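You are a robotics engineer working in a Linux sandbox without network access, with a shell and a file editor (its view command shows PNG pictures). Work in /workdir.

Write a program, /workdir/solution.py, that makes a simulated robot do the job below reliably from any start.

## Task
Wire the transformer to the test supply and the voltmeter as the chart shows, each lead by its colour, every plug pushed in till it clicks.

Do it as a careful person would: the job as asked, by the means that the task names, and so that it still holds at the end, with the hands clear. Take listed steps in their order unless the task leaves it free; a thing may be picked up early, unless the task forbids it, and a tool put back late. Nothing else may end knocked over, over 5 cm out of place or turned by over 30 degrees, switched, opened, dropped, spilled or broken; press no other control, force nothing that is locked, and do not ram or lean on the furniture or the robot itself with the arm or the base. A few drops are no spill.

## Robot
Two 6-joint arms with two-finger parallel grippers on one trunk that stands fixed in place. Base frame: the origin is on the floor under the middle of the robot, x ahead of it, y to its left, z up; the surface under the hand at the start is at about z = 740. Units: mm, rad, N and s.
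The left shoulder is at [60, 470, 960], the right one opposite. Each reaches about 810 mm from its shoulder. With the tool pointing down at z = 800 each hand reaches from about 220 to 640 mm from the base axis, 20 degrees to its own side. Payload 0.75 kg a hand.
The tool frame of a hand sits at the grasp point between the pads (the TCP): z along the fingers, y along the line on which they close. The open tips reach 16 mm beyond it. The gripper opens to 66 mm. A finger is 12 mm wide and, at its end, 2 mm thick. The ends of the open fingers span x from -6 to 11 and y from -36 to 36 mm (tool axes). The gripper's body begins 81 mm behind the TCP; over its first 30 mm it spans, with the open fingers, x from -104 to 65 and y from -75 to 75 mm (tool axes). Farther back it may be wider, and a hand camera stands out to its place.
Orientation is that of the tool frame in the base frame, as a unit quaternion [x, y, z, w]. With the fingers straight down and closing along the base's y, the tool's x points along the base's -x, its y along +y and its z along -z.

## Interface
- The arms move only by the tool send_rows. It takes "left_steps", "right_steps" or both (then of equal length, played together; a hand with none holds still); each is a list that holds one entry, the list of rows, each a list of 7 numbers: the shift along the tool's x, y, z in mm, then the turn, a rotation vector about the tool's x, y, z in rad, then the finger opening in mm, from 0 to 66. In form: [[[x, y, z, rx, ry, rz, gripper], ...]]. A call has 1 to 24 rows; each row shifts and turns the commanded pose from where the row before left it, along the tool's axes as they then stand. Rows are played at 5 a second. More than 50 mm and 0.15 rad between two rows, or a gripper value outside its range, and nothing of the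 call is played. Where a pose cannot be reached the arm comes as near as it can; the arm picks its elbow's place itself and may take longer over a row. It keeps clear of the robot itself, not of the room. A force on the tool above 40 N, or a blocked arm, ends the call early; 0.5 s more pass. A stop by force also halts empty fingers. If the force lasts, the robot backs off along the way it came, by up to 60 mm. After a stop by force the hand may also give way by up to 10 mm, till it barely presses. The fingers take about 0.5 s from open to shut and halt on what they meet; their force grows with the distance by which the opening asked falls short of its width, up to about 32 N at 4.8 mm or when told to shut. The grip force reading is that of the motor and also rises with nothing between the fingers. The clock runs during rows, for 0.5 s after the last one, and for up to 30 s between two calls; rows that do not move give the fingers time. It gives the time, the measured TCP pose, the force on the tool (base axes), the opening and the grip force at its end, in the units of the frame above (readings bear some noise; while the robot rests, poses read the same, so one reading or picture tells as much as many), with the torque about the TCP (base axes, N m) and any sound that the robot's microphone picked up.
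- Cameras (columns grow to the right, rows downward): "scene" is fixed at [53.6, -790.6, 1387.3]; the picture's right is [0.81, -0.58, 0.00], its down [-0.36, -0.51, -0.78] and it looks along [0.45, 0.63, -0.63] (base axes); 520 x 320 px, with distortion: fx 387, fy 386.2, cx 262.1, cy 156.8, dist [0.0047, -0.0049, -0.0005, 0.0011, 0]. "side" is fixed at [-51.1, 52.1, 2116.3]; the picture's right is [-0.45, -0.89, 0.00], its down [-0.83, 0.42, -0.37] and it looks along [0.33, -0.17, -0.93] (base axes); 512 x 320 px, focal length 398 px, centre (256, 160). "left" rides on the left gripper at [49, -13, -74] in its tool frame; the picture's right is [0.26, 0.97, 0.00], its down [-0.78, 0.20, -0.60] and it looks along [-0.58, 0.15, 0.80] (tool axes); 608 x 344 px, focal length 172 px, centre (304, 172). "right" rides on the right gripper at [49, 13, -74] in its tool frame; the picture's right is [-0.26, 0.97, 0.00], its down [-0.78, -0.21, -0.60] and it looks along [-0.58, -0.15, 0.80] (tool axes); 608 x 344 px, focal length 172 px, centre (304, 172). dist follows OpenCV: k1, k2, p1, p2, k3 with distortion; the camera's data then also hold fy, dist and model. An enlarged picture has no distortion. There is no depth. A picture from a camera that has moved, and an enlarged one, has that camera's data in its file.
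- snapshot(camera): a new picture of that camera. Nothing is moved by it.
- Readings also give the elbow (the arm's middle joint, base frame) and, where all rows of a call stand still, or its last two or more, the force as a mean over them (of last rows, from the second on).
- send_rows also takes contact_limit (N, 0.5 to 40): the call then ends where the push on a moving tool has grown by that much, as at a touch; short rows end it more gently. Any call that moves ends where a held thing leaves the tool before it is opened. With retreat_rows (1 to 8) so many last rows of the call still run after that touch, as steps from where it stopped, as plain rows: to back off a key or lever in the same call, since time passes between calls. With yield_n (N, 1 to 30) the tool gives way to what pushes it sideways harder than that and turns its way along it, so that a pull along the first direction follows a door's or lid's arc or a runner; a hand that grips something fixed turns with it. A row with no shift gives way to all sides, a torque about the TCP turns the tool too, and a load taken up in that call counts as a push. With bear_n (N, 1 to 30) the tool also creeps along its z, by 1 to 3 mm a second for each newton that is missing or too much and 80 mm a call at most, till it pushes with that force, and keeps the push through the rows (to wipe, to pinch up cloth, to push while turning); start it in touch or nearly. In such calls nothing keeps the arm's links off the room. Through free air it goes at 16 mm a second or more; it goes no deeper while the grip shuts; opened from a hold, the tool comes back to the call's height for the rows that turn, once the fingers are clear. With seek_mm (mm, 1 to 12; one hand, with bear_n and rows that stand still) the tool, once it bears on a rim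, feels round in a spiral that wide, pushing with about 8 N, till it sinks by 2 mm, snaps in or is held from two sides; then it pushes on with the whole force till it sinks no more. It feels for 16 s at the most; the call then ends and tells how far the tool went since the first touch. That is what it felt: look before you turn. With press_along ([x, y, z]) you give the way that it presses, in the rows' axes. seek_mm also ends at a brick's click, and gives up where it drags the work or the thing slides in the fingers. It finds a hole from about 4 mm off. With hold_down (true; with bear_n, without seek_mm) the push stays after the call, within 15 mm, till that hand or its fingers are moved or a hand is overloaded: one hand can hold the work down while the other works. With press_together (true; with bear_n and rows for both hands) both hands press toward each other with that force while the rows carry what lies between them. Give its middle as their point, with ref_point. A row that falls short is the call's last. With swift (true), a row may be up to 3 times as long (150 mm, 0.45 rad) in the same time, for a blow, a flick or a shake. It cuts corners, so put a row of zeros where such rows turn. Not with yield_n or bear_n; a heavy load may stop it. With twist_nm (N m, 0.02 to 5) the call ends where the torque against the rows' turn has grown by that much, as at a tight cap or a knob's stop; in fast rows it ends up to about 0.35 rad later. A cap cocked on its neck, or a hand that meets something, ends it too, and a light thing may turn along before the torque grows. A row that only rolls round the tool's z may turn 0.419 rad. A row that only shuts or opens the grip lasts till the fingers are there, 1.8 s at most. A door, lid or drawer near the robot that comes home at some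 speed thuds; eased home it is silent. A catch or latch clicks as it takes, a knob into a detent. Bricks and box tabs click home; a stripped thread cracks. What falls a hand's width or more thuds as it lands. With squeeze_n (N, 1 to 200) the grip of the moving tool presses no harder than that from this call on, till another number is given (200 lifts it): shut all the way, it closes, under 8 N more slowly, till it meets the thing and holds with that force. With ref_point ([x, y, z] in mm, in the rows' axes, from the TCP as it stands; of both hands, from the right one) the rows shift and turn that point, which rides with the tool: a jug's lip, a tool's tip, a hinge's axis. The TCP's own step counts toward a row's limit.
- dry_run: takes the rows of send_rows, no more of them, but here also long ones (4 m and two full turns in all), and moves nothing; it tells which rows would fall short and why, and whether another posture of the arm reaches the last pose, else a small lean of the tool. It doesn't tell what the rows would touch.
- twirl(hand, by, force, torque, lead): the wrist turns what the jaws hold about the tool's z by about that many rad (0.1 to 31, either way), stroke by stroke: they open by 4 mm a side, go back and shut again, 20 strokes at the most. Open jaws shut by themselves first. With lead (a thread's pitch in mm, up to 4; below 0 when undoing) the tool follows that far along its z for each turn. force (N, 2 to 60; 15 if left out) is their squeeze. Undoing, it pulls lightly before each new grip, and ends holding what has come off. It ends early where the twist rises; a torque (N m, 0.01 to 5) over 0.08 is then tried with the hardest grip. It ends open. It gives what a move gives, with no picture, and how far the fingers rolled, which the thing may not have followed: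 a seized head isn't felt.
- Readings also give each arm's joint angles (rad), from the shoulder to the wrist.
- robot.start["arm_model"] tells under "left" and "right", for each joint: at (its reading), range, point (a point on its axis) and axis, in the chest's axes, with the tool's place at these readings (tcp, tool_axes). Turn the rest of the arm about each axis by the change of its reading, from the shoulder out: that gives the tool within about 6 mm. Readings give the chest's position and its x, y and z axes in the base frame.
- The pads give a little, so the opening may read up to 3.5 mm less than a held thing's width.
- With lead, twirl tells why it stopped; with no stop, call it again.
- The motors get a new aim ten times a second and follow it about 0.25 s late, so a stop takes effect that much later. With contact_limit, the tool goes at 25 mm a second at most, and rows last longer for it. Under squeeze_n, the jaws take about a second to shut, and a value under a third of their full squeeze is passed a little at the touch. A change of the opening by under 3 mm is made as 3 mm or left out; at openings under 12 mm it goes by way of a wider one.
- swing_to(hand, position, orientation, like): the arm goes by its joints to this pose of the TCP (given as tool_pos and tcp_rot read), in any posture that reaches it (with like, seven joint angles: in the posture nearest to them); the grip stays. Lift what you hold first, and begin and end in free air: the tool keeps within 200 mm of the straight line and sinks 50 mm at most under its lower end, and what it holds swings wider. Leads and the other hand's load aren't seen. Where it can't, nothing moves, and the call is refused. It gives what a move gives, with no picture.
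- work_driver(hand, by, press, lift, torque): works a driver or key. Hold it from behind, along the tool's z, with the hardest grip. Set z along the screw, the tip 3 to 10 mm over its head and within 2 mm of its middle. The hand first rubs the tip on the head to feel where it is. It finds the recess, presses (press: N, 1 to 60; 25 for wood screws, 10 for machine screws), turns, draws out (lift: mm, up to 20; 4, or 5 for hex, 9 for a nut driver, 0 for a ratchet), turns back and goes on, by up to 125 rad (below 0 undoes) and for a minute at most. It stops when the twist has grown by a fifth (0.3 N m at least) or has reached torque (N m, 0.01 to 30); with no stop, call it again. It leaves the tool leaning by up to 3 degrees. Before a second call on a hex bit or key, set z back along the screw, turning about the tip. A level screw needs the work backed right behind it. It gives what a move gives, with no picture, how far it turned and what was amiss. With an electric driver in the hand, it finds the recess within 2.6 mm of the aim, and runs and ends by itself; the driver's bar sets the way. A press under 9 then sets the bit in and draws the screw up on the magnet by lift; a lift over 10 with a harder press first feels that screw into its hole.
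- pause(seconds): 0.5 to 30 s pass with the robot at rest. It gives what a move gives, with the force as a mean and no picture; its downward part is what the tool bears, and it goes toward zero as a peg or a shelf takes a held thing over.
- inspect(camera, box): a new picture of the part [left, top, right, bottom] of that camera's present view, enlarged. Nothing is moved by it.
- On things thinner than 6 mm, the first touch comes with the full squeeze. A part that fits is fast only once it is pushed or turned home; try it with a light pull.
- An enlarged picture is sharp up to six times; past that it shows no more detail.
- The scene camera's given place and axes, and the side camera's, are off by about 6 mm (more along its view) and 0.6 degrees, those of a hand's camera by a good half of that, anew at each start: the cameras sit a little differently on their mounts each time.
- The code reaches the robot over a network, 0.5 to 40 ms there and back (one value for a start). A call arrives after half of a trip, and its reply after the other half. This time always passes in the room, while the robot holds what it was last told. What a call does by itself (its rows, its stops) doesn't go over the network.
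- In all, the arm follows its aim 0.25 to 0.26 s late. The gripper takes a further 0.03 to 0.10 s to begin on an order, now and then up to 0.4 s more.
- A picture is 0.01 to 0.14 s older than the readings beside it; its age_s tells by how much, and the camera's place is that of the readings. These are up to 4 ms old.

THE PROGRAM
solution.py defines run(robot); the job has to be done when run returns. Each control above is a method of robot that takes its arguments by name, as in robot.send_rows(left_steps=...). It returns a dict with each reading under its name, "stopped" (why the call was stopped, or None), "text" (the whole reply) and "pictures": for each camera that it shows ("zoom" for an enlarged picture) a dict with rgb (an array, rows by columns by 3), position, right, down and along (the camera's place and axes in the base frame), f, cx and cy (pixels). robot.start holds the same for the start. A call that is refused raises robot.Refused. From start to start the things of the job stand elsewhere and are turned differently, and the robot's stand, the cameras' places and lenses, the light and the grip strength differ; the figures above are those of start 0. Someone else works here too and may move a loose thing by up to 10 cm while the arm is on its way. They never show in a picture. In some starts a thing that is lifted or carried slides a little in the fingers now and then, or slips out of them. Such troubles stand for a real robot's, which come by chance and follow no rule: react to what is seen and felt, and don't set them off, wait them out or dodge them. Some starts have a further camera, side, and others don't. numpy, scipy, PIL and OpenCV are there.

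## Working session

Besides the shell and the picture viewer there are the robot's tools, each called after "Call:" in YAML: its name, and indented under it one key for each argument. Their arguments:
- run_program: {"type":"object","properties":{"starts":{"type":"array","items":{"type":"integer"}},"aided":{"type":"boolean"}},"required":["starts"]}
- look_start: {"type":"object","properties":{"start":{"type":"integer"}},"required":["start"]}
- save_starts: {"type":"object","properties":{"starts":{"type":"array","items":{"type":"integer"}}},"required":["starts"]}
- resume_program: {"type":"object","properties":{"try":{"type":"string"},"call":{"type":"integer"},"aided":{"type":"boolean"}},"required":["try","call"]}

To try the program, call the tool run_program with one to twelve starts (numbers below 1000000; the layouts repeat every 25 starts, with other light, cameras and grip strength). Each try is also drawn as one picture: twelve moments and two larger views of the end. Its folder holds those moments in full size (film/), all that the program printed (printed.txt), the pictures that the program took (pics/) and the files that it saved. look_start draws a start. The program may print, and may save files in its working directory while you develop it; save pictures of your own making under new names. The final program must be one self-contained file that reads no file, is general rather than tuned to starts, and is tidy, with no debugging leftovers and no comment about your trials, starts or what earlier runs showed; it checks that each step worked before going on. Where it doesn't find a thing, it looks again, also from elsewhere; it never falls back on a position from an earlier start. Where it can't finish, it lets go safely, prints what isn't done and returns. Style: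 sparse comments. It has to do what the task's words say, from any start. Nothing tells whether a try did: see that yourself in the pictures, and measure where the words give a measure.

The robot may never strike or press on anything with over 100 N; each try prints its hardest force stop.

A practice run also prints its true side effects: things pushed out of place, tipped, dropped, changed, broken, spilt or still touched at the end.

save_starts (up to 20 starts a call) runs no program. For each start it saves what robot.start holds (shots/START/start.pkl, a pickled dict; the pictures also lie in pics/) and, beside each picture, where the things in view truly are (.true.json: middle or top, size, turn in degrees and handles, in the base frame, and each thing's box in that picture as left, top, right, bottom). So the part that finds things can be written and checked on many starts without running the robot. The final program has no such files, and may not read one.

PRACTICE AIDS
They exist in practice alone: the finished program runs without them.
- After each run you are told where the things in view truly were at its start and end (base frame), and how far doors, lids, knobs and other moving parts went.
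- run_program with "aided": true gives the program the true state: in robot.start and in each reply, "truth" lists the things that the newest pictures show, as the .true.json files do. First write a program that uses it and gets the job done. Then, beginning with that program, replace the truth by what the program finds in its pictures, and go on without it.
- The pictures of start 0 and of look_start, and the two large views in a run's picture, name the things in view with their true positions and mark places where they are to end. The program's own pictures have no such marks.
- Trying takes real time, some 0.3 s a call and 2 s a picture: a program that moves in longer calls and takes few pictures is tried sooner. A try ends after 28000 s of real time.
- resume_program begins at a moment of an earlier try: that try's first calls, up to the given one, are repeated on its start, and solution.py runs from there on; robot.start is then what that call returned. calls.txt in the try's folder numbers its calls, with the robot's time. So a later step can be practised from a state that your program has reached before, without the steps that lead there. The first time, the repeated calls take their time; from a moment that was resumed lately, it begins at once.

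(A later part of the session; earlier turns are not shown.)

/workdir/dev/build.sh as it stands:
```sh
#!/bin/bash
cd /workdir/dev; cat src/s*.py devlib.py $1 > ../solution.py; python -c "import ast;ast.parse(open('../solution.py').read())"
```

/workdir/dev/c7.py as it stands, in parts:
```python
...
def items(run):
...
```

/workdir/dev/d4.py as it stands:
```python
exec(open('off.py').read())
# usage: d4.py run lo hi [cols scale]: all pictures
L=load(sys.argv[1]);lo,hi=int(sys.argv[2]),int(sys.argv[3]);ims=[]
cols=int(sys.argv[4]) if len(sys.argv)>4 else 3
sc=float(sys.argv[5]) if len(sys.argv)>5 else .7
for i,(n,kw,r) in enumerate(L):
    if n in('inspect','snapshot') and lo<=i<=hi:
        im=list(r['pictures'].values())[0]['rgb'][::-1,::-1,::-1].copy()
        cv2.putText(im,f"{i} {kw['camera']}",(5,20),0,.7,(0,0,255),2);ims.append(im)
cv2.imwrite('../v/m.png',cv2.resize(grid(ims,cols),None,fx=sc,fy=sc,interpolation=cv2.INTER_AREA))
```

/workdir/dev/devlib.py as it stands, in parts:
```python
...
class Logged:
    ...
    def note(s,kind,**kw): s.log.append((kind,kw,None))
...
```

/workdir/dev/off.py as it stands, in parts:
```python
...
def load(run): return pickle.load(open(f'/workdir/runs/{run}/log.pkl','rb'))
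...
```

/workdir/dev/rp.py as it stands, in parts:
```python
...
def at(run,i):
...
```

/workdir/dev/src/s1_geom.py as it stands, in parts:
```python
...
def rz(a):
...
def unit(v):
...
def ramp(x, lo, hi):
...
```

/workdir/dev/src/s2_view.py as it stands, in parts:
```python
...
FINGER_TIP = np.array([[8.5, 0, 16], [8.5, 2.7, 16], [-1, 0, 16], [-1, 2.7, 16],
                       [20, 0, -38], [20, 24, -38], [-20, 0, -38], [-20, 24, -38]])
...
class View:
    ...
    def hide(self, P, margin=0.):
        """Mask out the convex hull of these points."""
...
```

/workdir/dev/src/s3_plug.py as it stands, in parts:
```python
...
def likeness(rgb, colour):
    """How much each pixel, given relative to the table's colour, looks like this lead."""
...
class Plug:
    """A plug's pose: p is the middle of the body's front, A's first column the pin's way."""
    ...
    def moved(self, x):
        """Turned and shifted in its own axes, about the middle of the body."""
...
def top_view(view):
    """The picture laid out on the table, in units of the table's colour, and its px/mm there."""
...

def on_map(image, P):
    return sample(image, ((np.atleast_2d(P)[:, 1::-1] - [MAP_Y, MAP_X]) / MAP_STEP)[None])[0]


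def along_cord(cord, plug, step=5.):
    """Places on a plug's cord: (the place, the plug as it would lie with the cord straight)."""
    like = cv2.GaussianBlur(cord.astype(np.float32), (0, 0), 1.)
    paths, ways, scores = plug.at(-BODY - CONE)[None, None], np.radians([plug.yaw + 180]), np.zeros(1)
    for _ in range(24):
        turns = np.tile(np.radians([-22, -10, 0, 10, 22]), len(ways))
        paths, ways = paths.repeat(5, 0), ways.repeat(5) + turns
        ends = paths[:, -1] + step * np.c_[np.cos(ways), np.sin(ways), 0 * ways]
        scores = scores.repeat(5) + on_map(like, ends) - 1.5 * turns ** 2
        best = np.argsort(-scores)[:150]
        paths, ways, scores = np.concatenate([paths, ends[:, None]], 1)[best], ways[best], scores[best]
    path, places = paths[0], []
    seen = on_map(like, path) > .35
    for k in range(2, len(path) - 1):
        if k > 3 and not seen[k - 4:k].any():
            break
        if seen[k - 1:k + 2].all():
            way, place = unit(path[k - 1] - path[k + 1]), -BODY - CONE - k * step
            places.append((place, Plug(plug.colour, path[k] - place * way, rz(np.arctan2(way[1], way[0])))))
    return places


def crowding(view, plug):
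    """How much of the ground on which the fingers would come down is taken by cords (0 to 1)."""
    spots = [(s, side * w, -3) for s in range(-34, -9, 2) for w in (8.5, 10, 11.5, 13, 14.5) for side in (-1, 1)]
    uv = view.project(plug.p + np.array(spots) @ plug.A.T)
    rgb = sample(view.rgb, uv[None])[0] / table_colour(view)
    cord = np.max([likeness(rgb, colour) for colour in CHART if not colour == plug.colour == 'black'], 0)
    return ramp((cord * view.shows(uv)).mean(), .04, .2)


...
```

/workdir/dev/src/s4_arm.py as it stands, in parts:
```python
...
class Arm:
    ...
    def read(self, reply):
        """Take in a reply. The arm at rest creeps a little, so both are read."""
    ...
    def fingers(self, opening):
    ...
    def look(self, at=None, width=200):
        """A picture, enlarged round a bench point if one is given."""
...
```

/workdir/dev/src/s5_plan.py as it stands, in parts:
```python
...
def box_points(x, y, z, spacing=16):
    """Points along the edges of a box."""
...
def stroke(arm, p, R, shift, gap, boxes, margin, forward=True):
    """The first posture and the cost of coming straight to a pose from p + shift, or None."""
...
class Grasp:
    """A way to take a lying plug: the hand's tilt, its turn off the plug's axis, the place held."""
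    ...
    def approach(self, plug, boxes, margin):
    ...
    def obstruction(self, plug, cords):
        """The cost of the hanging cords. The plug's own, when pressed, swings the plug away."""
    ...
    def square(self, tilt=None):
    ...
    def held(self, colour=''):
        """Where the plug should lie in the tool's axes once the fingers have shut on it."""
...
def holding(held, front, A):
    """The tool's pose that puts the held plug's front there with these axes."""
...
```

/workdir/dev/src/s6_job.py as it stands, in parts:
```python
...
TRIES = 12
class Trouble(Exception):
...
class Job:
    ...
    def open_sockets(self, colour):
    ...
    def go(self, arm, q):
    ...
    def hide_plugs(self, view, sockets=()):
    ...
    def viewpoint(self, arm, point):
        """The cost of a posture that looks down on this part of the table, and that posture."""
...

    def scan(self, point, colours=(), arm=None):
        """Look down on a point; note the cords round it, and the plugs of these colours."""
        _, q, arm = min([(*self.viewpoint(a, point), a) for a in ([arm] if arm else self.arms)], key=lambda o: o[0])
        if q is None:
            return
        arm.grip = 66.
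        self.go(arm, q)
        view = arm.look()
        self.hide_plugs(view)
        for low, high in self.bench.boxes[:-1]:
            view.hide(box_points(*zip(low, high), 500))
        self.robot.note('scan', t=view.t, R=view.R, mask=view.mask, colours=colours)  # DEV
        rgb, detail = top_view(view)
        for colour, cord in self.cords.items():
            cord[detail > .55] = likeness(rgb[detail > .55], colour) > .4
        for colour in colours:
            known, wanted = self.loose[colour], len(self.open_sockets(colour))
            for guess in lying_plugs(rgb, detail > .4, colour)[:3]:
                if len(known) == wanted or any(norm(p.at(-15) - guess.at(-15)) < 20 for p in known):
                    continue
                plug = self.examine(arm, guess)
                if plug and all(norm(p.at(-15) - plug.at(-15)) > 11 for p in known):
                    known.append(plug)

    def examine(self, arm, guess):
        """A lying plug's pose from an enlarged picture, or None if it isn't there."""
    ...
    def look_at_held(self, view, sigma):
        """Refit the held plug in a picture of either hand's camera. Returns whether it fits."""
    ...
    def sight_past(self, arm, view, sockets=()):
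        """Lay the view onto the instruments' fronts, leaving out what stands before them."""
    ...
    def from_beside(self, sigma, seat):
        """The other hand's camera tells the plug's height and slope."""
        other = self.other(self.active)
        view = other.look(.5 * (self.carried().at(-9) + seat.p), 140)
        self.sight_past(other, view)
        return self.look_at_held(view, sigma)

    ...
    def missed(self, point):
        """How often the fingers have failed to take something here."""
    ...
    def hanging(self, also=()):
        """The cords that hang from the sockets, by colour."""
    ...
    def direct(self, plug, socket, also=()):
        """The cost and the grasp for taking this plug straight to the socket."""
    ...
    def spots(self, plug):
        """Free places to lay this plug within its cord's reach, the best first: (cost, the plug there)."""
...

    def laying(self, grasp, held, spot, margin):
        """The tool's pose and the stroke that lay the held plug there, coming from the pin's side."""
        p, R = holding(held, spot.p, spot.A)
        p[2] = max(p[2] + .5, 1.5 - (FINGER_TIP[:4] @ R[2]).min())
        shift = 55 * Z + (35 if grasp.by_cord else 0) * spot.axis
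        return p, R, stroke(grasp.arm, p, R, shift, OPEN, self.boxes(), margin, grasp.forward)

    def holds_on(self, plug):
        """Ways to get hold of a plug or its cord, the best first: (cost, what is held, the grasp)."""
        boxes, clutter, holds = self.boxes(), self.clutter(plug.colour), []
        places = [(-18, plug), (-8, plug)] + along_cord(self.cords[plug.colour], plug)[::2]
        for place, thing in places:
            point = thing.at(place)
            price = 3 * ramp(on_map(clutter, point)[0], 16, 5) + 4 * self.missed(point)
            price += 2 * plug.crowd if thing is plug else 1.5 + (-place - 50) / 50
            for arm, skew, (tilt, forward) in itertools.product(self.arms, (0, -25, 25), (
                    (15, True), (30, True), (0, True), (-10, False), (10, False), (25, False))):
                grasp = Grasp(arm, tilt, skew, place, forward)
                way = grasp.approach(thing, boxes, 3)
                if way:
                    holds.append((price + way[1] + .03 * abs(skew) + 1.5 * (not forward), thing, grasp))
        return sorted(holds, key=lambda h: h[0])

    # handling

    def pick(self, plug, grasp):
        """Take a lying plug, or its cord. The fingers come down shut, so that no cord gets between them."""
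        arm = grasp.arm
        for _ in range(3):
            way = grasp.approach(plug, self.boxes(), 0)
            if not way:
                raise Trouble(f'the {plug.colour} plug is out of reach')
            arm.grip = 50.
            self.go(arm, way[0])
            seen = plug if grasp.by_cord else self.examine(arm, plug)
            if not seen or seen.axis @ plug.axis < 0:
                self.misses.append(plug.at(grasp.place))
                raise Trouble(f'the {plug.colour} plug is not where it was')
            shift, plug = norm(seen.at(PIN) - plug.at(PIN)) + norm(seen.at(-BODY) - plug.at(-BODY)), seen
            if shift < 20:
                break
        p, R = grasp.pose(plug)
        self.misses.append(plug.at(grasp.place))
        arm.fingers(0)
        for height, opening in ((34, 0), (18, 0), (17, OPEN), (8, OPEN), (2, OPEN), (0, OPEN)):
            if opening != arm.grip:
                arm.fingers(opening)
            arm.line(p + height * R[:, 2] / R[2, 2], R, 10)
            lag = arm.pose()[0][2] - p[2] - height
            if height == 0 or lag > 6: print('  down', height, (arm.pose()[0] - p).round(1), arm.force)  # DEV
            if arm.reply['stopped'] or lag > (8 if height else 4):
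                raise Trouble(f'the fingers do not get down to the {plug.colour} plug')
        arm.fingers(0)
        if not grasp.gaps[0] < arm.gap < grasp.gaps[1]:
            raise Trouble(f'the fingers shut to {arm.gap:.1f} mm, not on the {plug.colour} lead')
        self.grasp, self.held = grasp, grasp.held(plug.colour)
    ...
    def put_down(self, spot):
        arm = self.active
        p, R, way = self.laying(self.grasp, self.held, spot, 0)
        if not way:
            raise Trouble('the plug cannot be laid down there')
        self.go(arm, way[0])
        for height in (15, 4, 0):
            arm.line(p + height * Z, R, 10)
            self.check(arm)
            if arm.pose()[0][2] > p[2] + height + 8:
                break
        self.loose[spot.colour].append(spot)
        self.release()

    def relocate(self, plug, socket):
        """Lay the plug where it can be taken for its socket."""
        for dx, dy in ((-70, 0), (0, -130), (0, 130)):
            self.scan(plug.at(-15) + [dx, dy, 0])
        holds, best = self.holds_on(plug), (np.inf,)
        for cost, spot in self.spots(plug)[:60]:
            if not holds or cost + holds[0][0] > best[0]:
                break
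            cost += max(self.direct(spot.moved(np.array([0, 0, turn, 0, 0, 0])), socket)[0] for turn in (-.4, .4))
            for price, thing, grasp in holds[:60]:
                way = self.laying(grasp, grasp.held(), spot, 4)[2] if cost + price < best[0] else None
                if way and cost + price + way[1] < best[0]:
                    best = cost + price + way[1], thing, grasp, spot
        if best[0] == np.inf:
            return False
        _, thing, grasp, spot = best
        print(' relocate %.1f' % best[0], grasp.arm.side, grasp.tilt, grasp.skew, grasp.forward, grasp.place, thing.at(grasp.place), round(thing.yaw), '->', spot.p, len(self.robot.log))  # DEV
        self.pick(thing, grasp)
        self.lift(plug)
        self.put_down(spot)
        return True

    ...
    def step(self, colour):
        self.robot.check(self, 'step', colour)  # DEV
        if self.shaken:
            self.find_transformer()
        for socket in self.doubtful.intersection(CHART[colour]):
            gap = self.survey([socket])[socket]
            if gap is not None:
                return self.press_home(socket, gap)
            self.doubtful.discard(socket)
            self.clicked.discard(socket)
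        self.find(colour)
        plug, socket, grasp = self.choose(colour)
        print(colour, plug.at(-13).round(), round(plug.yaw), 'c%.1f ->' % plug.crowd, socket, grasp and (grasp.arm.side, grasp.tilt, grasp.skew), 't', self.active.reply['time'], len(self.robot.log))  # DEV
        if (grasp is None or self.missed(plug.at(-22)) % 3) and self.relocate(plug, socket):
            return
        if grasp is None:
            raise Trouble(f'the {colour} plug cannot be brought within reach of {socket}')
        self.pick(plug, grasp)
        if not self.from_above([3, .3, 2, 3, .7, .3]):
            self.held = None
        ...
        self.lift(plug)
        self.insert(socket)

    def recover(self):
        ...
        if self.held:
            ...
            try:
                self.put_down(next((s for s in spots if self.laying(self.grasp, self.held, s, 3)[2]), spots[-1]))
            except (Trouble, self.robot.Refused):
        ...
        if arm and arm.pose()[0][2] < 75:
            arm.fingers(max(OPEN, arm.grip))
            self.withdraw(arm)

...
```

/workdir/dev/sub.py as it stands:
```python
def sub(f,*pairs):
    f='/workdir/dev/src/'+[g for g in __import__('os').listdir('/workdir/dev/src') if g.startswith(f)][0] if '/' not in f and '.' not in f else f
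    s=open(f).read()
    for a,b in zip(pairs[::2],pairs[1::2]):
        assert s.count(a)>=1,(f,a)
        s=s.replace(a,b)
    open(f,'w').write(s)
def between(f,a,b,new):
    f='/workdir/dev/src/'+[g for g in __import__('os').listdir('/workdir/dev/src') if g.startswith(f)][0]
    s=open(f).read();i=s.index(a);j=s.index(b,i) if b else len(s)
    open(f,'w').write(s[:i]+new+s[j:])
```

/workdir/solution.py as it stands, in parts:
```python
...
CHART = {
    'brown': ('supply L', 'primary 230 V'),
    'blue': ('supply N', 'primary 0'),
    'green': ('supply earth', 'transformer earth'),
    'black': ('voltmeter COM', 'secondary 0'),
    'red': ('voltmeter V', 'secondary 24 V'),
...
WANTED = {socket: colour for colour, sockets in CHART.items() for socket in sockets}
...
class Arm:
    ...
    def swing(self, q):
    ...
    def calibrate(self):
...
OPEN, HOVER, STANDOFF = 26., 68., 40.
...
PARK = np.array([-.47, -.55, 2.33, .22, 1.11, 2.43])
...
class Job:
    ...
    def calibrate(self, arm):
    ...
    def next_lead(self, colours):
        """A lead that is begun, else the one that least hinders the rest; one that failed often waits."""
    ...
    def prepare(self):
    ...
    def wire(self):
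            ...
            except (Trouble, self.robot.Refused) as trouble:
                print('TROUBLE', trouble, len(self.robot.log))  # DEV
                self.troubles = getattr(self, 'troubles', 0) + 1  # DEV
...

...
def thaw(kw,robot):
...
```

View /workdir/v/m.png

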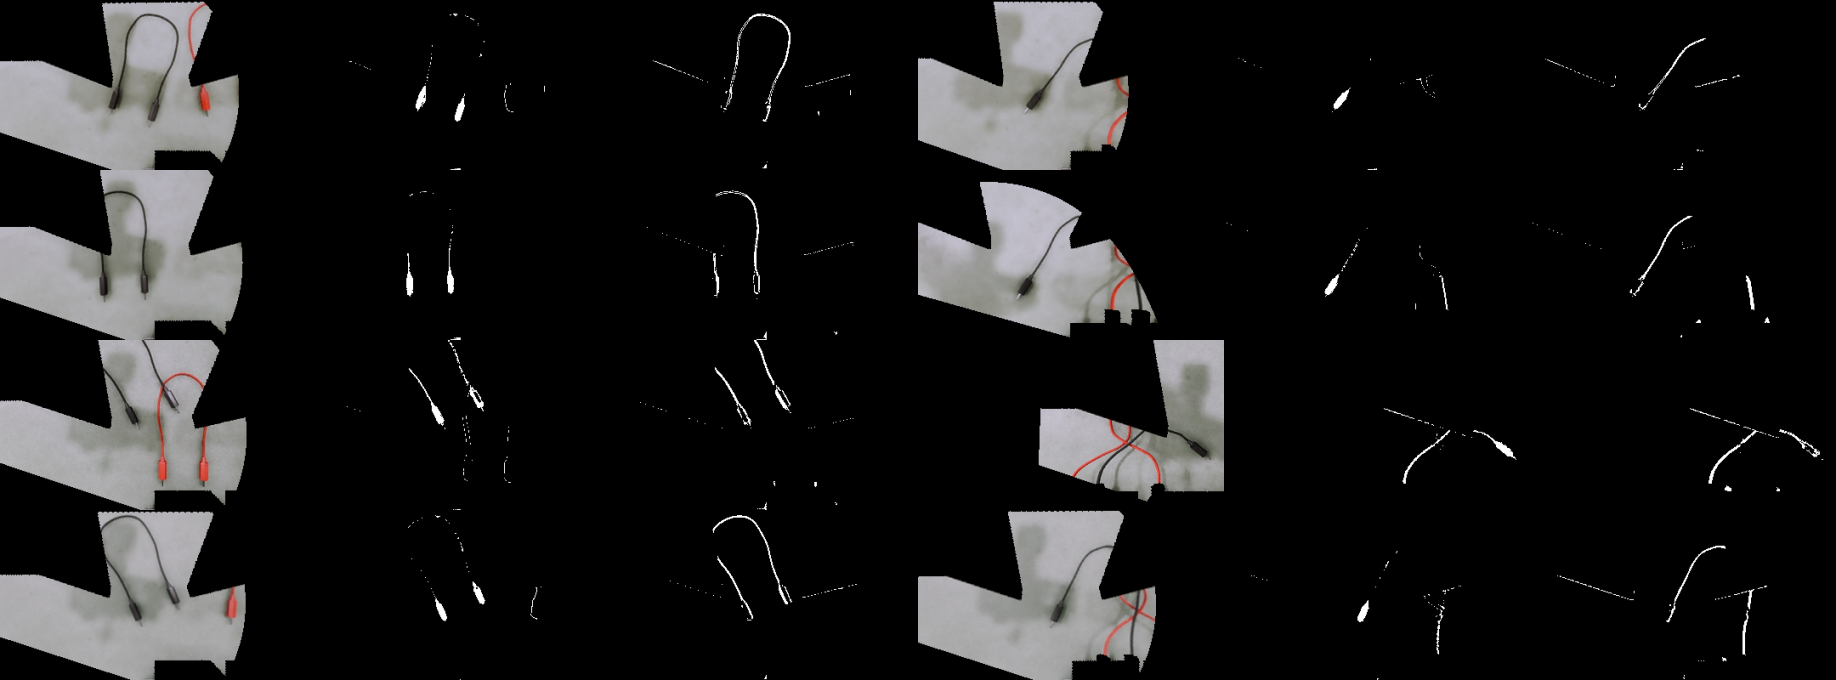

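```bash
cd /workdir/dev; python - <<'P'
exec(open('sub.py').read())
sub('s3','''def on_map(image, P):''','''def cord_pixels(rgb, colour):
    """Where a top view shows this lead. A black cord is too thin for its tint to tell."""
    like = likeness(rgb, colour)
    if colour == 'black':
        top = rgb.max(-1) + .01
        ground = cv2.morphologyEx(top, cv2.MORPH_CLOSE, np.ones((7, 7)))
        like = np.maximum(like, ramp(top / ground, .75, .55) * ramp(np.ptp(rgb, axis=-1) / (top + .1), .25, .15))
    return like > .4


def on_map(image, P):''',
'''def crowding(view, plug):''','''def onto_cord(cord, plug, place):
    """Shift the plug sideways till that place lies on the cord. None if no cord is near."""
    like = cv2.GaussianBlur(cord.astype(np.float32), (0, 0), 1.)
    options = [plug.moved(np.array([0, 0, 0, 0, t, 0])) for t in sorted(range(-10, 11), key=abs)]
    values = [on_map(like, option.at(place + np.arange(-8, 9, 2))).mean() for option in options]
    return options[np.argmax(values)] if max(values) > .3 else None


def crowding(view, plug):''',
'''    for _ in range(24):
        turns''','''    for _ in range(30):
        turns''')
between('s6','''    def scan(self, point''','''        for colour in colours:
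            known, wanted''','''    def map_table(self, arm):
        """Take a picture and note the cords in it. Returns its top view and the detail there."""
        view = arm.look()
        self.hide_plugs(view)
        for low, high in self.bench.boxes[:-1]:
            view.hide(box_points(*zip(low, high), 500))
        self.robot.note('scan', t=view.t, R=view.R, mask=view.mask, colours=())  # DEV
        rgb, detail = top_view(view)
        for colour, cord in self.cords.items():
            cord[detail > .55] = cord_pixels(rgb, colour)[detail > .55]
        return rgb, detail

    def scan(self, point, colours=(), arm=None):
        """Look down on a point; note the cords round it, and the plugs of these colours."""
        _, q, arm = min([(*self.viewpoint(a, point), a) for a in ([arm] if arm else self.arms)], key=lambda o: o[0])
        if q is None:
            return
        arm.grip = 66.
        self.go(arm, q)
        rgb, detail = self.map_table(arm)
''')
between('s6','''    def laying(self''','''    # handling''','''    def laying(self, grasp, held, spot, margin):
        """How to lay the held plug there, coming from the pin's side: (cost, first posture, pose), or None."""
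        shift, boxes = 55 * Z + (35 if grasp.by_cord else 0) * spot.axis, self.boxes()
        for k, grip in enumerate([held] + grasp.by_cord * [grasp.square(tilt).held() for tilt in (10, -8)]):
            p, R = holding(grip, spot.p, spot.A)
            p[2] = max(p[2] + .5, 1.5 - (FINGER_TIP[:4] @ R[2]).min()) + 2 * k
            way = stroke(grasp.arm, p, R, shift, 26, boxes, margin, grasp.forward)
            if way:
                return way[1] + .5 * k, way[0], (p, R)
        return None

    def holds_on(self, plug):
        """Ways to get hold of a plug or its cord, the best first: (cost, what is held, the grasp)."""
        boxes, cords, clutter, holds = self.boxes(), self.hanging(), self.clutter(plug.colour), []
        places = [(-18, plug), (-8, plug)] + along_cord(self.cords[plug.colour], plug)[::2]
        for (place, thing), arm, (tilt, forward) in itertools.product(places, self.arms, (
                (15, True), (30, True), (0, True), (-10, False), (10, False), (25, False))):
            point, options = thing.at(place), []
            price = 3 * ramp(on_map(clutter, point)[0], 16, 5) + 4 * self.missed(point) + 1.5 * (not forward)
            price += 2 * plug.crowd if thing is plug else 1.5 + (-place - 50) / 50
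            for skew in (0, -20, 20, -35, 35) if thing is plug else (0, -25, 25, -45, 45):
                grasp = Grasp(arm, tilt, skew, place, forward)
                way = grasp.approach(thing, boxes, 3)
                if way:
                    options.append((price + way[1] + .03 * abs(skew) + grasp.obstruction(thing, cords), thing, grasp))
            holds += sorted(options, key=lambda o: o[0])[:1]
        return sorted(holds, key=lambda h: h[0])

    def relocation(self, plug, socket, holds):
        """The best way to lay the plug where it can be taken for its socket: (cost, what is held, grasp, spot)."""
        best, holds = (np.inf,), [hold for hold in holds if hold[2].place > -115][:40]
        for cost, spot in self.spots(plug) if holds else ():
            if cost + holds[0][0] > min(best[0] - 1, 14):
                break
            costs = [self.direct(spot.moved(np.array([0, 0, turn, 0, 0, 0])), socket)[0] for turn in (-.4, 0, .4)]
            cost += np.inf if costs[1] == np.inf else np.minimum(costs, 9).mean()
            for price, thing, grasp in holds:
                way = self.laying(grasp, grasp.held(), spot, 4) if cost + price < best[0] else None
                if way and cost + price + way[0] < best[0]:
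                    best = cost + price + way[0], thing, grasp, spot
        return best

    def tug(self, holds):
        """The best way to pull a plug into the open by its cord: (cost, what is held, grasp, spot)."""
        best, cords = (np.inf,), self.hanging()
        for (price, thing, grasp), along, length in itertools.product(holds, (1.5, .5), (90, 60)):
            if grasp.by_cord and price + 8 < best[0]:
                A = thing.A @ rz(np.radians(grasp.skew))
                point = thing.at(grasp.place) - length * unit(X + along * thing.axis)
                spot = Plug(thing.colour, point - grasp.place * A[:, 0], A)
                way = self.laying(grasp, grasp.held(), spot, 4)
                cost = price + 11 - length / 30 + (way[0] + grasp.square().obstruction(spot, cords) if way else np.inf)
                if cost < best[0]:
                    best = cost, thing, grasp, spot
        return best

''')
sub('s6','''            seen = plug if grasp.by_cord else self.examine(arm, plug)
''','''            if grasp.by_cord:
                self.map_table(arm)
            seen = onto_cord(self.cords[plug.colour], plug, grasp.place) if grasp.by_cord else self.examine(arm, plug)
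''','''        for height, opening in ((34, 0), (18, 0), (17, OPEN), (8, OPEN), (2, OPEN), (0, OPEN)):
            if opening != arm.grip:
                arm.fingers(opening)
''','''        for height in (34, 18, 17, 8, 2, 0):
            if height == 17:
                arm.fingers(grasp.opening)
''','''        p, R, way = self.laying(self.grasp, self.held, spot, 0)
        if not way:
            raise Trouble('the plug cannot be laid down there')
        self.go(arm, way[0])
''','''        way = self.laying(self.grasp, self.held, spot, 0)
        if not way:
            raise Trouble('the plug cannot be laid down there')
        _, q, (p, R) = way
        self.go(arm, q)
''','''self.laying(self.grasp, self.held, s, 3)[2]''','''self.laying(self.grasp, self.held, s, 3)''','''max(OPEN, arm.grip)''','''max(26, arm.grip)''')
between('s6','''        holds, best = self.holds_on(plug), (np.inf,)''','''        _, thing, grasp, spot = best''','''        holds = self.holds_on(plug)
        best = min(self.relocation(plug, socket, holds), self.tug(holds), key=lambda o: o[0])
        if best[0] == np.inf:
            return False
''')
sub('s6','''        """Lay the plug where it can be taken for its socket."""
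        for dx''','''        """Move a plug that is hard to take. Returns whether a way was found."""
        for dx''',
'''        if (grasp is None or self.missed(plug.at(-22)) % 3) and self.relocate(plug, socket):
            return
''','''        hard = grasp is None or self.missed(plug.at(-22)) % 3
        if not hard and self.tries[colour] < TRIES / 2:
            hard = grasp.obstruction(plug, self.hanging()) > 3.5
        if hard and self.relocate(plug, socket):
            return
''',
'''        self.sight_past(other, view)
        return self.look_at_held(view, sigma)''','''        if not self.sight_past(other, view):
            self.shaken = True
            return False
        return self.look_at_held(view, sigma)''')
P
cat > e1.py <<'P'
exec(open('rp.py').read())
for i in (260,347,369):
    job,args,rp,L=at('024_start24',i);t=time.time()
    job.pick=lambda *a:1/0
    try: job.step(*args)
    except (End,Trouble,ZeroDivisionError) as e: print(e,time.time()-t)
    for plug in job.loose['green']:
        for s in job.open_sockets('green'):
            c,g=job.direct(plug,s);print(plug.at(-13),s,c,g and (g.arm.side,g.tilt,g.skew,g.obstruction(plug,job.hanging())))
h=job.holds_on(plug);print(len(h),[(round(c,1),g.arm.side,g.tilt,g.skew,g.place,g.forward) for c,t,g in h[:10]])
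b=job.tug(h);print(b[0],vars(b[2]),b[3].at(b[2].place),b[1].at(b[2].place))
P
python e1.py | sed 's/np.float64//g'
```

```text
Traceback (most recent call last):
  File "/workdir/dev/e1.py", line 5, in <module>
    try: job.step(*args)
         ~~~~~~~~^^^^^^^
  File "/workdir/dev/src/s6_job.py", line 699, in step
    self.robot.check(self, 'step', colour)  # DEV
    ~~~~~~~~~~~~~~~~^^^^^^^^^^^^^^^^^^^^^^
  File "<string>", line 24, in check
  File "<string>", line 31, in freeze
_pickle.PicklingError: Can't pickle <function <lambda> at 0x7f10486272e0>: attribute lookup <lambda> on __main__ failed
```

```bash
cd /workdir/dev; sed -i 's/job.pick=lambda/Job.pick=lambda/' e1.py; python e1.py | sed 's/np.float64//g'
```

```text
  see green [-56.   -9.3   7.4] 22 0.99 0.79 c0.0 E[-1.2 -0.9  1.4] y0 p3/0 267
  see green [-97.6  50.7   6.4] -150 0.57 0.20 c1.0 E[-15.4  -6.7   0.4] y-172 p1/0 269
  see green [-227.4  -31.     6.3] -93 0.21 0.05 c0.0 E[-145.4  -88.3    0.3] y-115 p-1/0 271
  see green [-83.4  57.2   7.5] 23 0.83 0.95 c1.0 E[-1.6 -0.4  1.5] y1 p2/0 276
green [-83.  57.   7.] 23 c1.0 -> transformer earth ('left', 30, -24) t 164.7 277
division by zero 1.3922014236450195
[-56.02  -9.32   7.39] supply earth inf None
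[-56.02  -9.32   7.39] transformer earth 1.7779470474576284 ('right', 30, 0, (0.0))
[-83.38  57.17   7.49] supply earth 3.7846294283894526 ('left', 30, -24, (1.2932857721956128))
[-83.38  57.17   7.49] transformer earth 2.92018837460353 ('left', 30, -24, (1.2932857721956128))
  see green [-66.6  62.5   6.6] -65 1.00 0.75 c0.0 E[-1.7  0.2  0.6] y-0 p-0/0 354
green [-67.  63.   7.] -65 c0.0 -> supply earth ('left', 30, 24) t 213.6 355
356 send_rows vs inspect 0.5683526992797852
[-66.58  62.55   6.61] supply earth 7.381633985256064 ('left', 30, 24, (5.0))
  see green [-39.7  50.5   8. ] -77 0.97 0.73 c0.2 E[-1.8  0.2  2. ] y0 p-1/0 375
green [-40.  51.   8.] -77 c0.2 -> supply earth None t 236.8 376
 relocate 8.9 left 30 45 True -109.3 [-54.13 145.38   8.58] -82 -> [-50.   180.     6.47] 387
division by zero 1.5423967838287354
[-39.74  50.54   7.96] supply earth inf None
20 [((3.7), 'left', 30, 0, -149.3, True), ((3.9), 'left', 15, 0, -169.3, True), ((4.2), 'left', 0, 0, -179.3, True), ((4.4), 'left', 15, 25, -159.3, True), ((4.5), 'left', 15, 0, -179.3, True), ((4.6), 'left', 30, -25, -159.3, True), ((4.9), 'left', 30, 0, -179.3, True), ((5.0), 'left', 30, 25, -169.3, True), ((5.0), 'left', 30, 45, -129.3, True), ((5.1), 'left', 0, 0, -169.3, True)]
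11.910085090753867 {'arm': <__main__.Arm object at 0x7fb751b5e2c0>, 'tilt': 15, 'skew': 0, 'place': -169.3, 'forward': True, 'by_cord': True, 'gaps': (0.5, 6.0), 'opening': 26.0} [-171.89  209.53    8.58] [-82.95 195.72   8.58]
```

```bash
cd /workdir/dev; python - <<'P'
exec(open('sub.py').read())
between('s6','''    def prepare(self):''',None,'''    def prepare(self):
        for arm in self.arms:
            arm.swing(PARK * [arm.sign, 1, 1, arm.sign, 1, arm.sign])
        for arm in self.arms[::-1]:
            self.calibrate(arm)
            print(arm.side, len(arm.sightings), np.degrees(arm.cal[:6]), arm.cal[6:9], np.degrees(arm.cal[9:12]), arm.cal[12:])  # DEV
            for y in (90, 280):
                self.scan((-100, arm.sign * y), CHART, arm)

    def attempt(self, action, *args):
        """Returns whether the action went through; if not, says why and frees the hand."""
        try:
            action(*args)
            return True
        except (Trouble, self.robot.Refused, np.linalg.LinAlgError) as trouble:
            print('setback:', trouble)
            print('  at', len(self.robot.log))  # DEV
            self.troubles = getattr(self, 'troubles', 0) + 1  # DEV
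            if action != self.recover:
                self.attempt(self.recover)
            return False

    def wire(self):
        for _ in range(3):
            while colours := [c for c in CHART if self.open_sockets(c) and self.tries[c] < TRIES]:
                colour = self.next_lead(colours)
                self.tries[colour] += 1
                self.attempt(self.step, colour)
                if getattr(self, 'troubles', 0) > 8: return  # DEV
            seated = len(self.seated)
            if self.attempt(self.verify) and len(self.seated) == seated:
                return

    def work(self):
        if any(self.attempt(self.prepare) for _ in range(2)):
            self.wire()
        for arm in self.arms:
            self.attempt(self.park, arm)
        for socket, colour in WANTED.items():
            if socket not in self.seated:
                print(f'not done: the {colour} plug is not seen to be home in {socket}')
        if len(self.seated) == len(WANTED):
            print('done: all ten plugs clicked home')
        print('time', self.arms[0].reply['time'], self.arms[1].reply['time'])  # DEV


def run(robot):
    Job(robot).work()
''')
P
cat > final.sh <<'P'
#!/bin/bash
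cd /workdir/dev; cat src/s*.py | python -c "
import sys,re
out=[]
for l in sys.stdin:
    l=l.rstrip('\n')
    if l.endswith('# DEV'): continue
    out.append(l)
s='\n'.join(out)+'\n'
compile(s,'solution.py','exec');open('../solution.py','w').write(s)"
wc -l ../solution.py
P
chmod +x final.sh; sed -i "s/'TROUBLE'/'setback'/" s.sh
cat > exp11.py <<'P'
def main(r):
    L=pickle.load(open('/workdir/runs/024_start24/log.pkl','rb'))
    job,args=thaw(L[369][1],r)
    for k in range(4):
        if job.open_sockets('green'): job.attempt(job.step,'green')
P
./build.sh exp11.py
```

```text
(no output)
```

Call:
resume_program:
  try: "024_start24"
  call: 247
  aided: true

```text
start 24: the program ran to its end; ended at 327 s after 88 calls; force stops 0; side effects: none; picture: runs/026_start24/film.png
truly, at the start (base frame, mm): brown lead middle [327.0, 73.0, 743.0]; brown plug middle [417.0, 140.0, 746.0], turned -72.0 degrees; brown plug middle [439.0, 71.0, 746.0], turned -72.0 degrees; blue lead middle [394.0, 247.0, 743.0]; blue plug middle [479.0, 320.0, 746.0], turned -68.0 degrees; blue plug middle [506.0, 253.0, 746.0], turned -68.0 degrees; green lead middle [353.0, -70.0, 743.0]; green plug middle [437.0, 4.0, 746.0], turned -68.0 degrees; green plug middle [464.0, -62.0, 746.0], turned -68.0 degrees; black lead middle [330.0, -318.0, 743.0]; black plug middle [442.0, -313.0, 746.0], turned -107.0 degrees; black plug middle [422.0, -382.0, 746.0], turned -107.0 degrees; red lead middle [312.0, -203.0, 743.0]; red plug middle [412.0, -151.0, 746.0], turned -81.0 degrees; red plug middle [423.0, -222.0, 746.0], turned -81.0 degrees; rewound transformer middle [587.0, -50.0, 792.0], turned -90.0 degrees
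truly, at the end (base frame, mm): brown lead middle [422.0, 90.0, 764.0]; brown plug middle [506.0, 203.0, 788.0], turned -89.0 degrees; brown plug middle [507.0, -30.0, 788.0], turned -91.0 degrees; blue lead middle [394.0, 247.0, 743.0]; blue plug middle [479.0, 320.0, 746.0], turned -68.0 degrees; blue plug middle [506.0, 253.0, 746.0], turned -68.0 degrees; green lead middle [422.0, 108.0, 769.0]; green plug middle [506.0, 127.0, 788.0], turned 90.0 degrees; green plug middle [506.0, 42.0, 788.0], turned -90.0 degrees; black lead middle [330.0, -318.0, 743.0]; black plug middle [442.0, -313.0, 746.0], turned -107.0 degrees; black plug middle [422.0, -382.0, 746.0], turned -107.0 degrees; red lead middle [312.0, -203.0, 743.0]; red plug middle [412.0, -151.0, 746.0], turned -81.0 degrees; red plug middle [423.0, -222.0, 746.0], turned -81.0 degrees; rewound transformer middle [587.0, -50.0, 792.0], turned -90.0 degrees
```

```bash
cd /workdir/dev; grep -v '^$' ../runs/026_start24/printed.txt | cut -c1-200; python d4.py 026_start24 5 45 3 .6
```

```text
  see green [-39.9  50.8   8.2] -77 0.97 0.77 c0.2 E[-2.   0.5  2.3] y0 p-2/0 6
green [-40.  51.   8.] -77 c0.2 -> supply earth None t 237.0 7
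 relocate 9.0 left 30 45 True -109.3 [-54.17 145.68   9.03] -82 -> [-50.   180.     6.47] 18
  down 0 [ 1.3 -1.4  1.3] [-4.5  4.3  5.7]
  see green [-50.5 118.2   6.4] -26 0.96 0.88 c0.0 E[-1.7 -0.2  0.4] y-179 p3/0 43
green [-51. 118.   6.] -26 c0.0 -> supply earth ('left', 30, 0) t 277.8 44
  see green [-50.7 118.2   7.8] -27 0.98 0.81 c0.0 E[-1.9 -0.2  1.8] y-180 p3/0 46
  down 0 [1.1 0.2 0.4] [-6.   5.   6.2]
  held [34.4  0.7 30.4] ax 30.0 0.6 0.84 0.78 E[-1.8 -0.5  0.7] y-179 p-0/0 57
  held [35.2  0.7 29.1] ax 26.1 0.5 0.85 1.00 E[-2.1 -0.6 -0.1] y-179 p4/0 61
  sight right True 150 152 [-0.2 -0.2 -0. ]
  held [34.4  0.7 29.6] ax 29.8 0.6 0.53 0.95 E[-1.6 -1.1  0.7] y177 p-4/4 66
  sight left True 76 78 [ 0.5 -0.  -0.1]
  held [34.9  0.7 29.9] ax 29.8 0.7 0.73 0.82 E[-1.4 -0.2  0.7] y177 p-4/4 68
  sight right True 162 163 [ 0.   0.3 -0. ]
  held [37.3  0.8 31.4] ax 29.8 0.7 0.58 0.78 E[ 1.7 -1.4  0.2] y180 p-0/0 73
  near [-2.3 -0.4  0.5] [-0.2  0. ]
  push True [-22.1  -1.   -0.5] 129 0:-0.3,2.0,0.6,14 0:0.2,1.1,-0.4,13 1:1.8,-1.8,1.7,10 1:3.5,0.1,1.2,14 1:5.0,-0.5,0.2,15 1:5.4,-0.6,0.1,15 2:5.6,-0.5,0.4,8 4:6.0,-1.0,0.5,13 5:6.5,-0.6,0.6,17 6:7.
```

View /workdir/v/m.png

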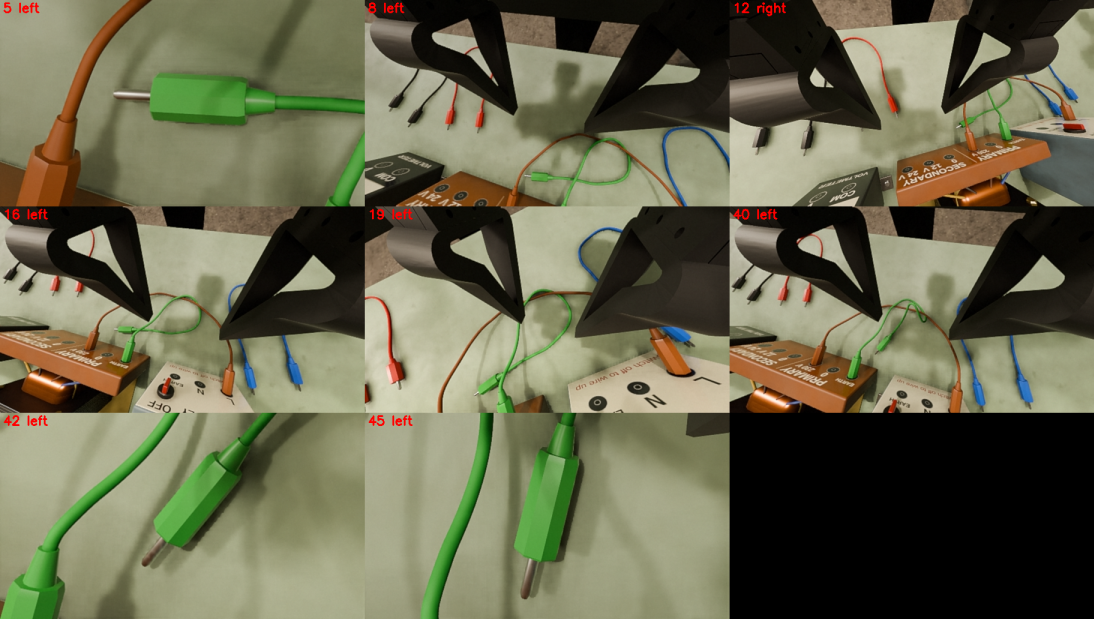

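```bash
cd /workdir/dev; ./build.sh
```

```text
(no output)
```

Call:
run_program:
  starts: [25,32,33,40,44,46]
  aided: true

```text
start 25: the program ran to its end; ended at 804 s after 761 calls; force stops 0; side effects: none; picture: runs/027_start25/film.png
truly, at the start (base frame, mm): brown lead middle [295.0, 93.0, 744.0]; brown plug middle [407.0, 96.0, 747.0], turned -107.0 degrees; brown plug middle [386.0, 28.0, 746.0], turned -107.0 degrees; blue lead middle [329.0, 166.0, 744.0]; blue plug middle [403.0, 250.0, 746.0], turned -60.0 degrees; blue plug middle [439.0, 188.0, 746.0], turned -61.0 degrees; green lead middle [328.0, -96.0, 743.0]; green plug middle [428.0, -45.0, 746.0], turned -82.0 degrees; green plug middle [438.0, -116.0, 746.0], turned -82.0 degrees; black lead middle [246.0, -409.0, 743.0]; black plug middle [307.0, -315.0, 746.0], turned -52.0 degrees; black plug middle [351.0, -372.0, 746.0], turned -52.0 degrees; red lead middle [364.0, -274.0, 743.0]; red plug middle [471.0, -248.0, 746.0], turned -92.0 degrees; red plug middle [469.0, -320.0, 746.0], turned -92.0 degrees; rewound transformer middle [587.0, -100.0, 792.0], turned -90.0 degrees
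truly, at the end (base frame, mm): brown lead middle [432.0, 34.0, 761.0]; brown plug middle [507.0, 153.0, 788.0], turned -90.0 degrees; brown plug middle [507.0, -80.0, 788.0], turned -91.0 degrees; blue lead middle [427.0, 15.0, 773.0]; blue plug middle [507.0, -44.0, 788.0], turned -91.0 degrees; blue plug middle [506.0, 115.0, 788.0], turned -90.0 degrees; green lead middle [460.0, 85.0, 773.0]; green plug middle [507.0, -8.0, 788.0], turned -90.0 degrees; green plug middle [507.0, 77.0, 788.0], turned -90.0 degrees; black lead middle [407.0, -204.0, 769.0]; black plug middle [507.0, -126.0, 788.0], turned -91.0 degrees; black plug middle [507.0, -285.0, 788.0], turned -90.0 degrees; red lead middle [405.0, -257.0, 765.0]; red plug middle [506.0, -198.0, 788.0], turned -90.0 degrees; red plug middle [506.0, -325.0, 788.0], turned -90.0 degrees

start 32: the program ran to its end; ended at 708 s after 687 calls; force stops 0; side effects: none; picture: runs/027_start32/film.png
truly, at the start (base frame, mm): brown lead middle [312.0, 158.0, 743.0]; brown plug middle [429.0, 142.0, 746.0], turned -128.0 degrees; brown plug middle [385.0, 85.0, 746.0], turned -128.0 degrees; blue lead middle [259.0, 250.0, 743.0]; blue plug middle [371.0, 265.0, 746.0], turned -101.0 degrees; blue plug middle [356.0, 194.0, 746.0], turned -101.0 degrees; green lead middle [358.0, -103.0, 743.0]; green plug middle [453.0, -44.0, 746.0], turned -77.0 degrees; green plug middle [469.0, -114.0, 746.0], turned -77.0 degrees; black lead middle [381.0, -416.0, 743.0]; black plug middle [467.0, -344.0, 746.0], turned -69.0 degrees; black plug middle [493.0, -411.0, 746.0], turned -69.0 degrees; red lead middle [341.0, -299.0, 743.0]; red plug middle [409.0, -210.0, 746.0], turned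 -56.0 degrees; red plug middle [449.0, -270.0, 746.0], turned -56.0 degrees; rewound transformer middle [587.0, -50.0, 792.0], turned -90.0 degrees
truly, at the end (base frame, mm): brown lead middle [420.0, 82.0, 767.0]; brown plug middle [506.0, 203.0, 788.0], turned -89.0 degrees; brown plug middle [507.0, -30.0, 788.0], turned -91.0 degrees; blue lead middle [426.0, 80.0, 775.0]; blue plug middle [505.0, 6.0, 789.0], turned -90.0 degrees; blue plug middle [507.0, 165.0, 788.0], turned -89.0 degrees; green lead middle [473.0, 30.0, 787.0]; green plug middle [507.0, 43.0, 788.0], turned -90.0 degrees; green plug middle [506.0, 126.0, 788.0], turned -88.0 degrees; black lead middle [428.0, -138.0, 780.0]; black plug middle [507.0, -235.0, 788.0], turned -91.0 degrees; black plug middle [507.0, -76.0, 788.0], turned -89.0 degrees; red lead middle [406.0, -211.0, 763.0]; red plug middle [507.0, -148.0, 788.0], turned -90.0 degrees; red plug middle [507.0, -275.0, 788.0], turned -90.0 degrees

start 33: the program ran to its end; ended at 673 s after 682 calls; force stops 1, the hardest at 40 N; side effects: none; picture: runs/027_start33/film.png
truly, at the start (base frame, mm): brown lead middle [260.0, 89.0, 743.0]; brown plug middle [372.0, 85.0, 746.0], turned -111.0 degrees; brown plug middle [347.0, 18.0, 746.0], turned -111.0 degrees; blue lead middle [440.0, 421.0, 743.0]; blue plug middle [546.0, 384.0, 746.0], turned -128.0 degrees; blue plug middle [502.0, 328.0, 746.0], turned -128.0 degrees; green lead middle [369.0, 28.0, 743.0]; green plug middle [472.0, 82.0, 746.0], turned -88.0 degrees; green plug middle [474.0, 10.0, 746.0], turned -88.0 degrees; black lead middle [344.0, -317.0, 743.0]; black plug middle [416.0, -231.0, 746.0], turned -59.0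 degrees; black plug middle [453.0, -292.0, 746.0], turned -59.0 degrees; red lead middle [281.0, -112.0, 743.0]; red plug middle [388.0, -78.0, 746.0], turned -91.0 degrees; red plug middle [386.0, -150.0, 746.0], turned -91.0 degrees; rewound transformer middle [587.0, 0.0, 792.0], turned -90.0 degrees
truly, at the end (base frame, mm): brown lead middle [424.0, 144.0, 763.0]; brown plug middle [506.0, 253.0, 788.0], turned -90.0 degrees; brown plug middle [507.0, 20.0, 788.0], turned -90.0 degrees; blue lead middle [420.0, 139.0, 780.0]; blue plug middle [507.0, 56.0, 788.0], turned -91.0 degrees; blue plug middle [507.0, 215.0, 788.0], turned -89.0 degrees; green lead middle [418.0, 138.0, 766.0]; green plug middle [508.0, 92.0, 788.0], turned -91.0 degrees; green plug middle [507.0, 177.0, 788.0], turned -90.0 degrees; black lead middle [424.0, -111.0, 775.0]; black plug middle [507.0, -185.0, 788.0], turned -91.0 degrees; black plug middle [506.0, -27.0, 788.0], turned -88.0 degrees; red lead middle [406.0, -158.0, 765.0]; red plug middle [506.0, -98.0, 788.0], turned -90.0 degrees; red plug middle [507.0, -225.0, 788.0], turned -90.0 degrees

start 40: the program ran to its end; ended at 679 s after 682 calls; force stops 0; side effects: none; picture: runs/027_start40/film.png
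truly, at the start (base frame, mm): brown lead middle [359.0, 184.0, 743.0]; brown plug middle [464.0, 225.0, 746.0], turned -87.0 degrees; brown plug middle [467.0, 153.0, 746.0], turned -87.0 degrees; blue lead middle [348.0, 349.0, 743.0]; blue plug middle [456.0, 380.0, 746.0], turned -93.0 degrees; blue plug middle [452.0, 308.0, 746.0], turned -93.0 degrees; green lead middle [361.0, -9.0, 743.0]; green plug middle [428.0, 81.0, 746.0], turned -56.0 degrees; green plug middle [469.0, 22.0, 746.0], turned -56.0 degrees; black lead middle [248.0, -182.0, 743.0]; black plug middle [331.0, -106.0, 746.0], turned -67.0 degrees; black plug middle [360.0, -172.0, 746.0], turned -66.0 degrees; red lead middle [352.0, -78.0, 744.0]; red plug middle [463.0, -46.0, 746.0], turned -98.0 degrees; red plug middle [452.0, -117.0, 746.0], turned -98.0 degrees; rewound transformer middle [587.0, 50.0, 792.0], turned -90.0 degrees
truly, at the end (base frame, mm): brown lead middle [421.0, 187.0, 764.0]; brown plug middle [506.0, 303.0, 788.0], turned -89.0 degrees; brown plug middle [507.0, 70.0, 788.0], turned -91.0 degrees; blue lead middle [452.0, 150.0, 776.0]; blue plug middle [507.0, 106.0, 788.0], turned -91.0 degrees; blue plug middle [506.0, 265.0, 788.0], turned -90.0 degrees; green lead middle [417.0, 188.0, 767.0]; green plug middle [507.0, 142.0, 788.0], turned -91.0 degrees; green plug middle [507.0, 227.0, 788.0], turned -89.0 degrees; black lead middle [411.0, -75.0, 772.0]; black plug middle [507.0, 24.0, 788.0], turned -89.0 degrees; black plug middle [507.0, -135.0, 788.0], turned -90.0 degrees; red lead middle [406.0, -101.0, 768.0]; red plug middle [506.0, -48.0, 788.0], turned -90.0 degrees; red plug middle [506.0, -175.0, 788.0], turned -90.0 degrees

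start 44: the program ran to its end; ended at 700 s after 686 calls; force stops 0; side effects: none; picture: runs/027_start44/film.png
truly, at the start (base frame, mm): brown lead middle [292.0, 80.0, 743.0]; brown plug middle [392.0, 131.0, 746.0], turned -82.0 degrees; brown plug middle [402.0, 60.0, 746.0], turned -82.0 degrees; blue lead middle [352.0, 212.0, 743.0]; blue plug middle [452.0, 263.0, 746.0], turned -82.0 degrees; blue plug middle [462.0, 191.0, 746.0], turned -82.0 degrees; green lead middle [353.0, -125.0, 743.0]; green plug middle [431.0, -44.0, 746.0], turned -63.0 degrees; green plug middle [463.0, -108.0, 746.0], turned -63.0 degrees; black lead middle [428.0, -408.0, 743.0]; black plug middle [532.0, -365.0, 746.0], turned -87.0 degrees; black plug middle [536.0, -437.0, 746.0], turned -87.0 degrees; red lead middle [262.0, -131.0, 744.0]; red plug middle [355.0, -60.0, 746.0], turned -70.0 degrees; red plug middle [374.0, -148.0, 747.0], turned -80.0 degrees; rewound transformer middle [587.0, -50.0, 792.0], turned -90.0 degrees
truly, at the end (base frame, mm): brown lead middle [419.0, 87.0, 768.0]; brown plug middle [506.0, 203.0, 788.0], turned -90.0 degrees; brown plug middle [507.0, -30.0, 788.0], turned -91.0 degrees; blue lead middle [430.0, 87.0, 768.0]; blue plug middle [508.0, 6.0, 788.0], turned -91.0 degrees; blue plug middle [507.0, 165.0, 788.0], turned -89.0 degrees; green lead middle [414.0, 86.0, 772.0]; green plug middle [506.0, 42.0, 788.0], turned -91.0 degrees; green plug middle [507.0, 127.0, 788.0], turned -89.0 degrees; black lead middle [419.0, -155.0, 776.0]; black plug middle [507.0, -235.0, 788.0], turned -90.0 degrees; black plug middle [507.0, -76.0, 788.0], turned -90.0 degrees; red lead middle [423.0,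 -222.0, 771.0]; red plug middle [506.0, -275.0, 788.0], turned -91.0 degrees; red plug middle [507.0, -148.0, 788.0], turned -89.0 degrees

start 46: the program ran to its end; ended at 657 s after 647 calls; force stops 0; side effects: none; picture: runs/027_start46/film.png
truly, at the start (base frame, mm): brown lead middle [313.0, -23.0, 744.0]; brown plug middle [417.0, 23.0, 746.0], turned -84.0 degrees; brown plug middle [422.0, -48.0, 746.0], turned -86.0 degrees; blue lead middle [289.0, 241.0, 743.0]; blue plug middle [389.0, 292.0, 746.0], turned -81.0 degrees; blue plug middle [400.0, 221.0, 746.0], turned -81.0 degrees; green lead middle [363.0, -35.0, 743.0]; green plug middle [473.0, -14.0, 746.0], turned -98.0 degrees; green plug middle [464.0, -86.0, 746.0], turned -97.0 degrees; black lead middle [289.0, -303.0, 744.0]; black plug middle [401.0, -311.0, 747.0], turned -110.0 degrees; black plug middle [374.0, -376.0, 746.0], turned -114.0 degrees; red lead middle [303.0, -243.0, 744.0]; red plug middle [382.0, -163.0, 746.0], turned -62.0 degrees; red plug middle [414.0, -227.0, 746.0], turned -65.0 degrees; rewound transformer middle [587.0, -50.0, 792.0], turned -90.0 degrees
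truly, at the end (base frame, mm): brown lead middle [422.0, 86.0, 763.0]; brown plug middle [507.0, 203.0, 788.0], turned -89.0 degrees; brown plug middle [506.0, -30.0, 788.0], turned -91.0 degrees; blue lead middle [422.0, 86.0, 777.0]; blue plug middle [507.0, 6.0, 788.0], turned -91.0 degrees; blue plug middle [506.0, 165.0, 788.0], turned -89.0 degrees; green lead middle [415.0, 89.0, 769.0]; green plug middle [507.0, 42.0, 788.0], turned -91.0 degrees; green plug middle [506.0, 127.0, 788.0], turned -90.0 degrees; black lead middle [420.0, -154.0, 775.0]; black plug middle [507.0, -235.0, 788.0], turned -91.0 degrees; black plug middle [506.0, -76.0, 788.0], turned -89.0 degrees; red lead middle [405.0, -211.0, 765.0]; red plug middle [506.0, -148.0, 788.0], turned -90.0 degrees; red plug middle [507.0, -275.0, 788.0], turned -90.0 degrees
```

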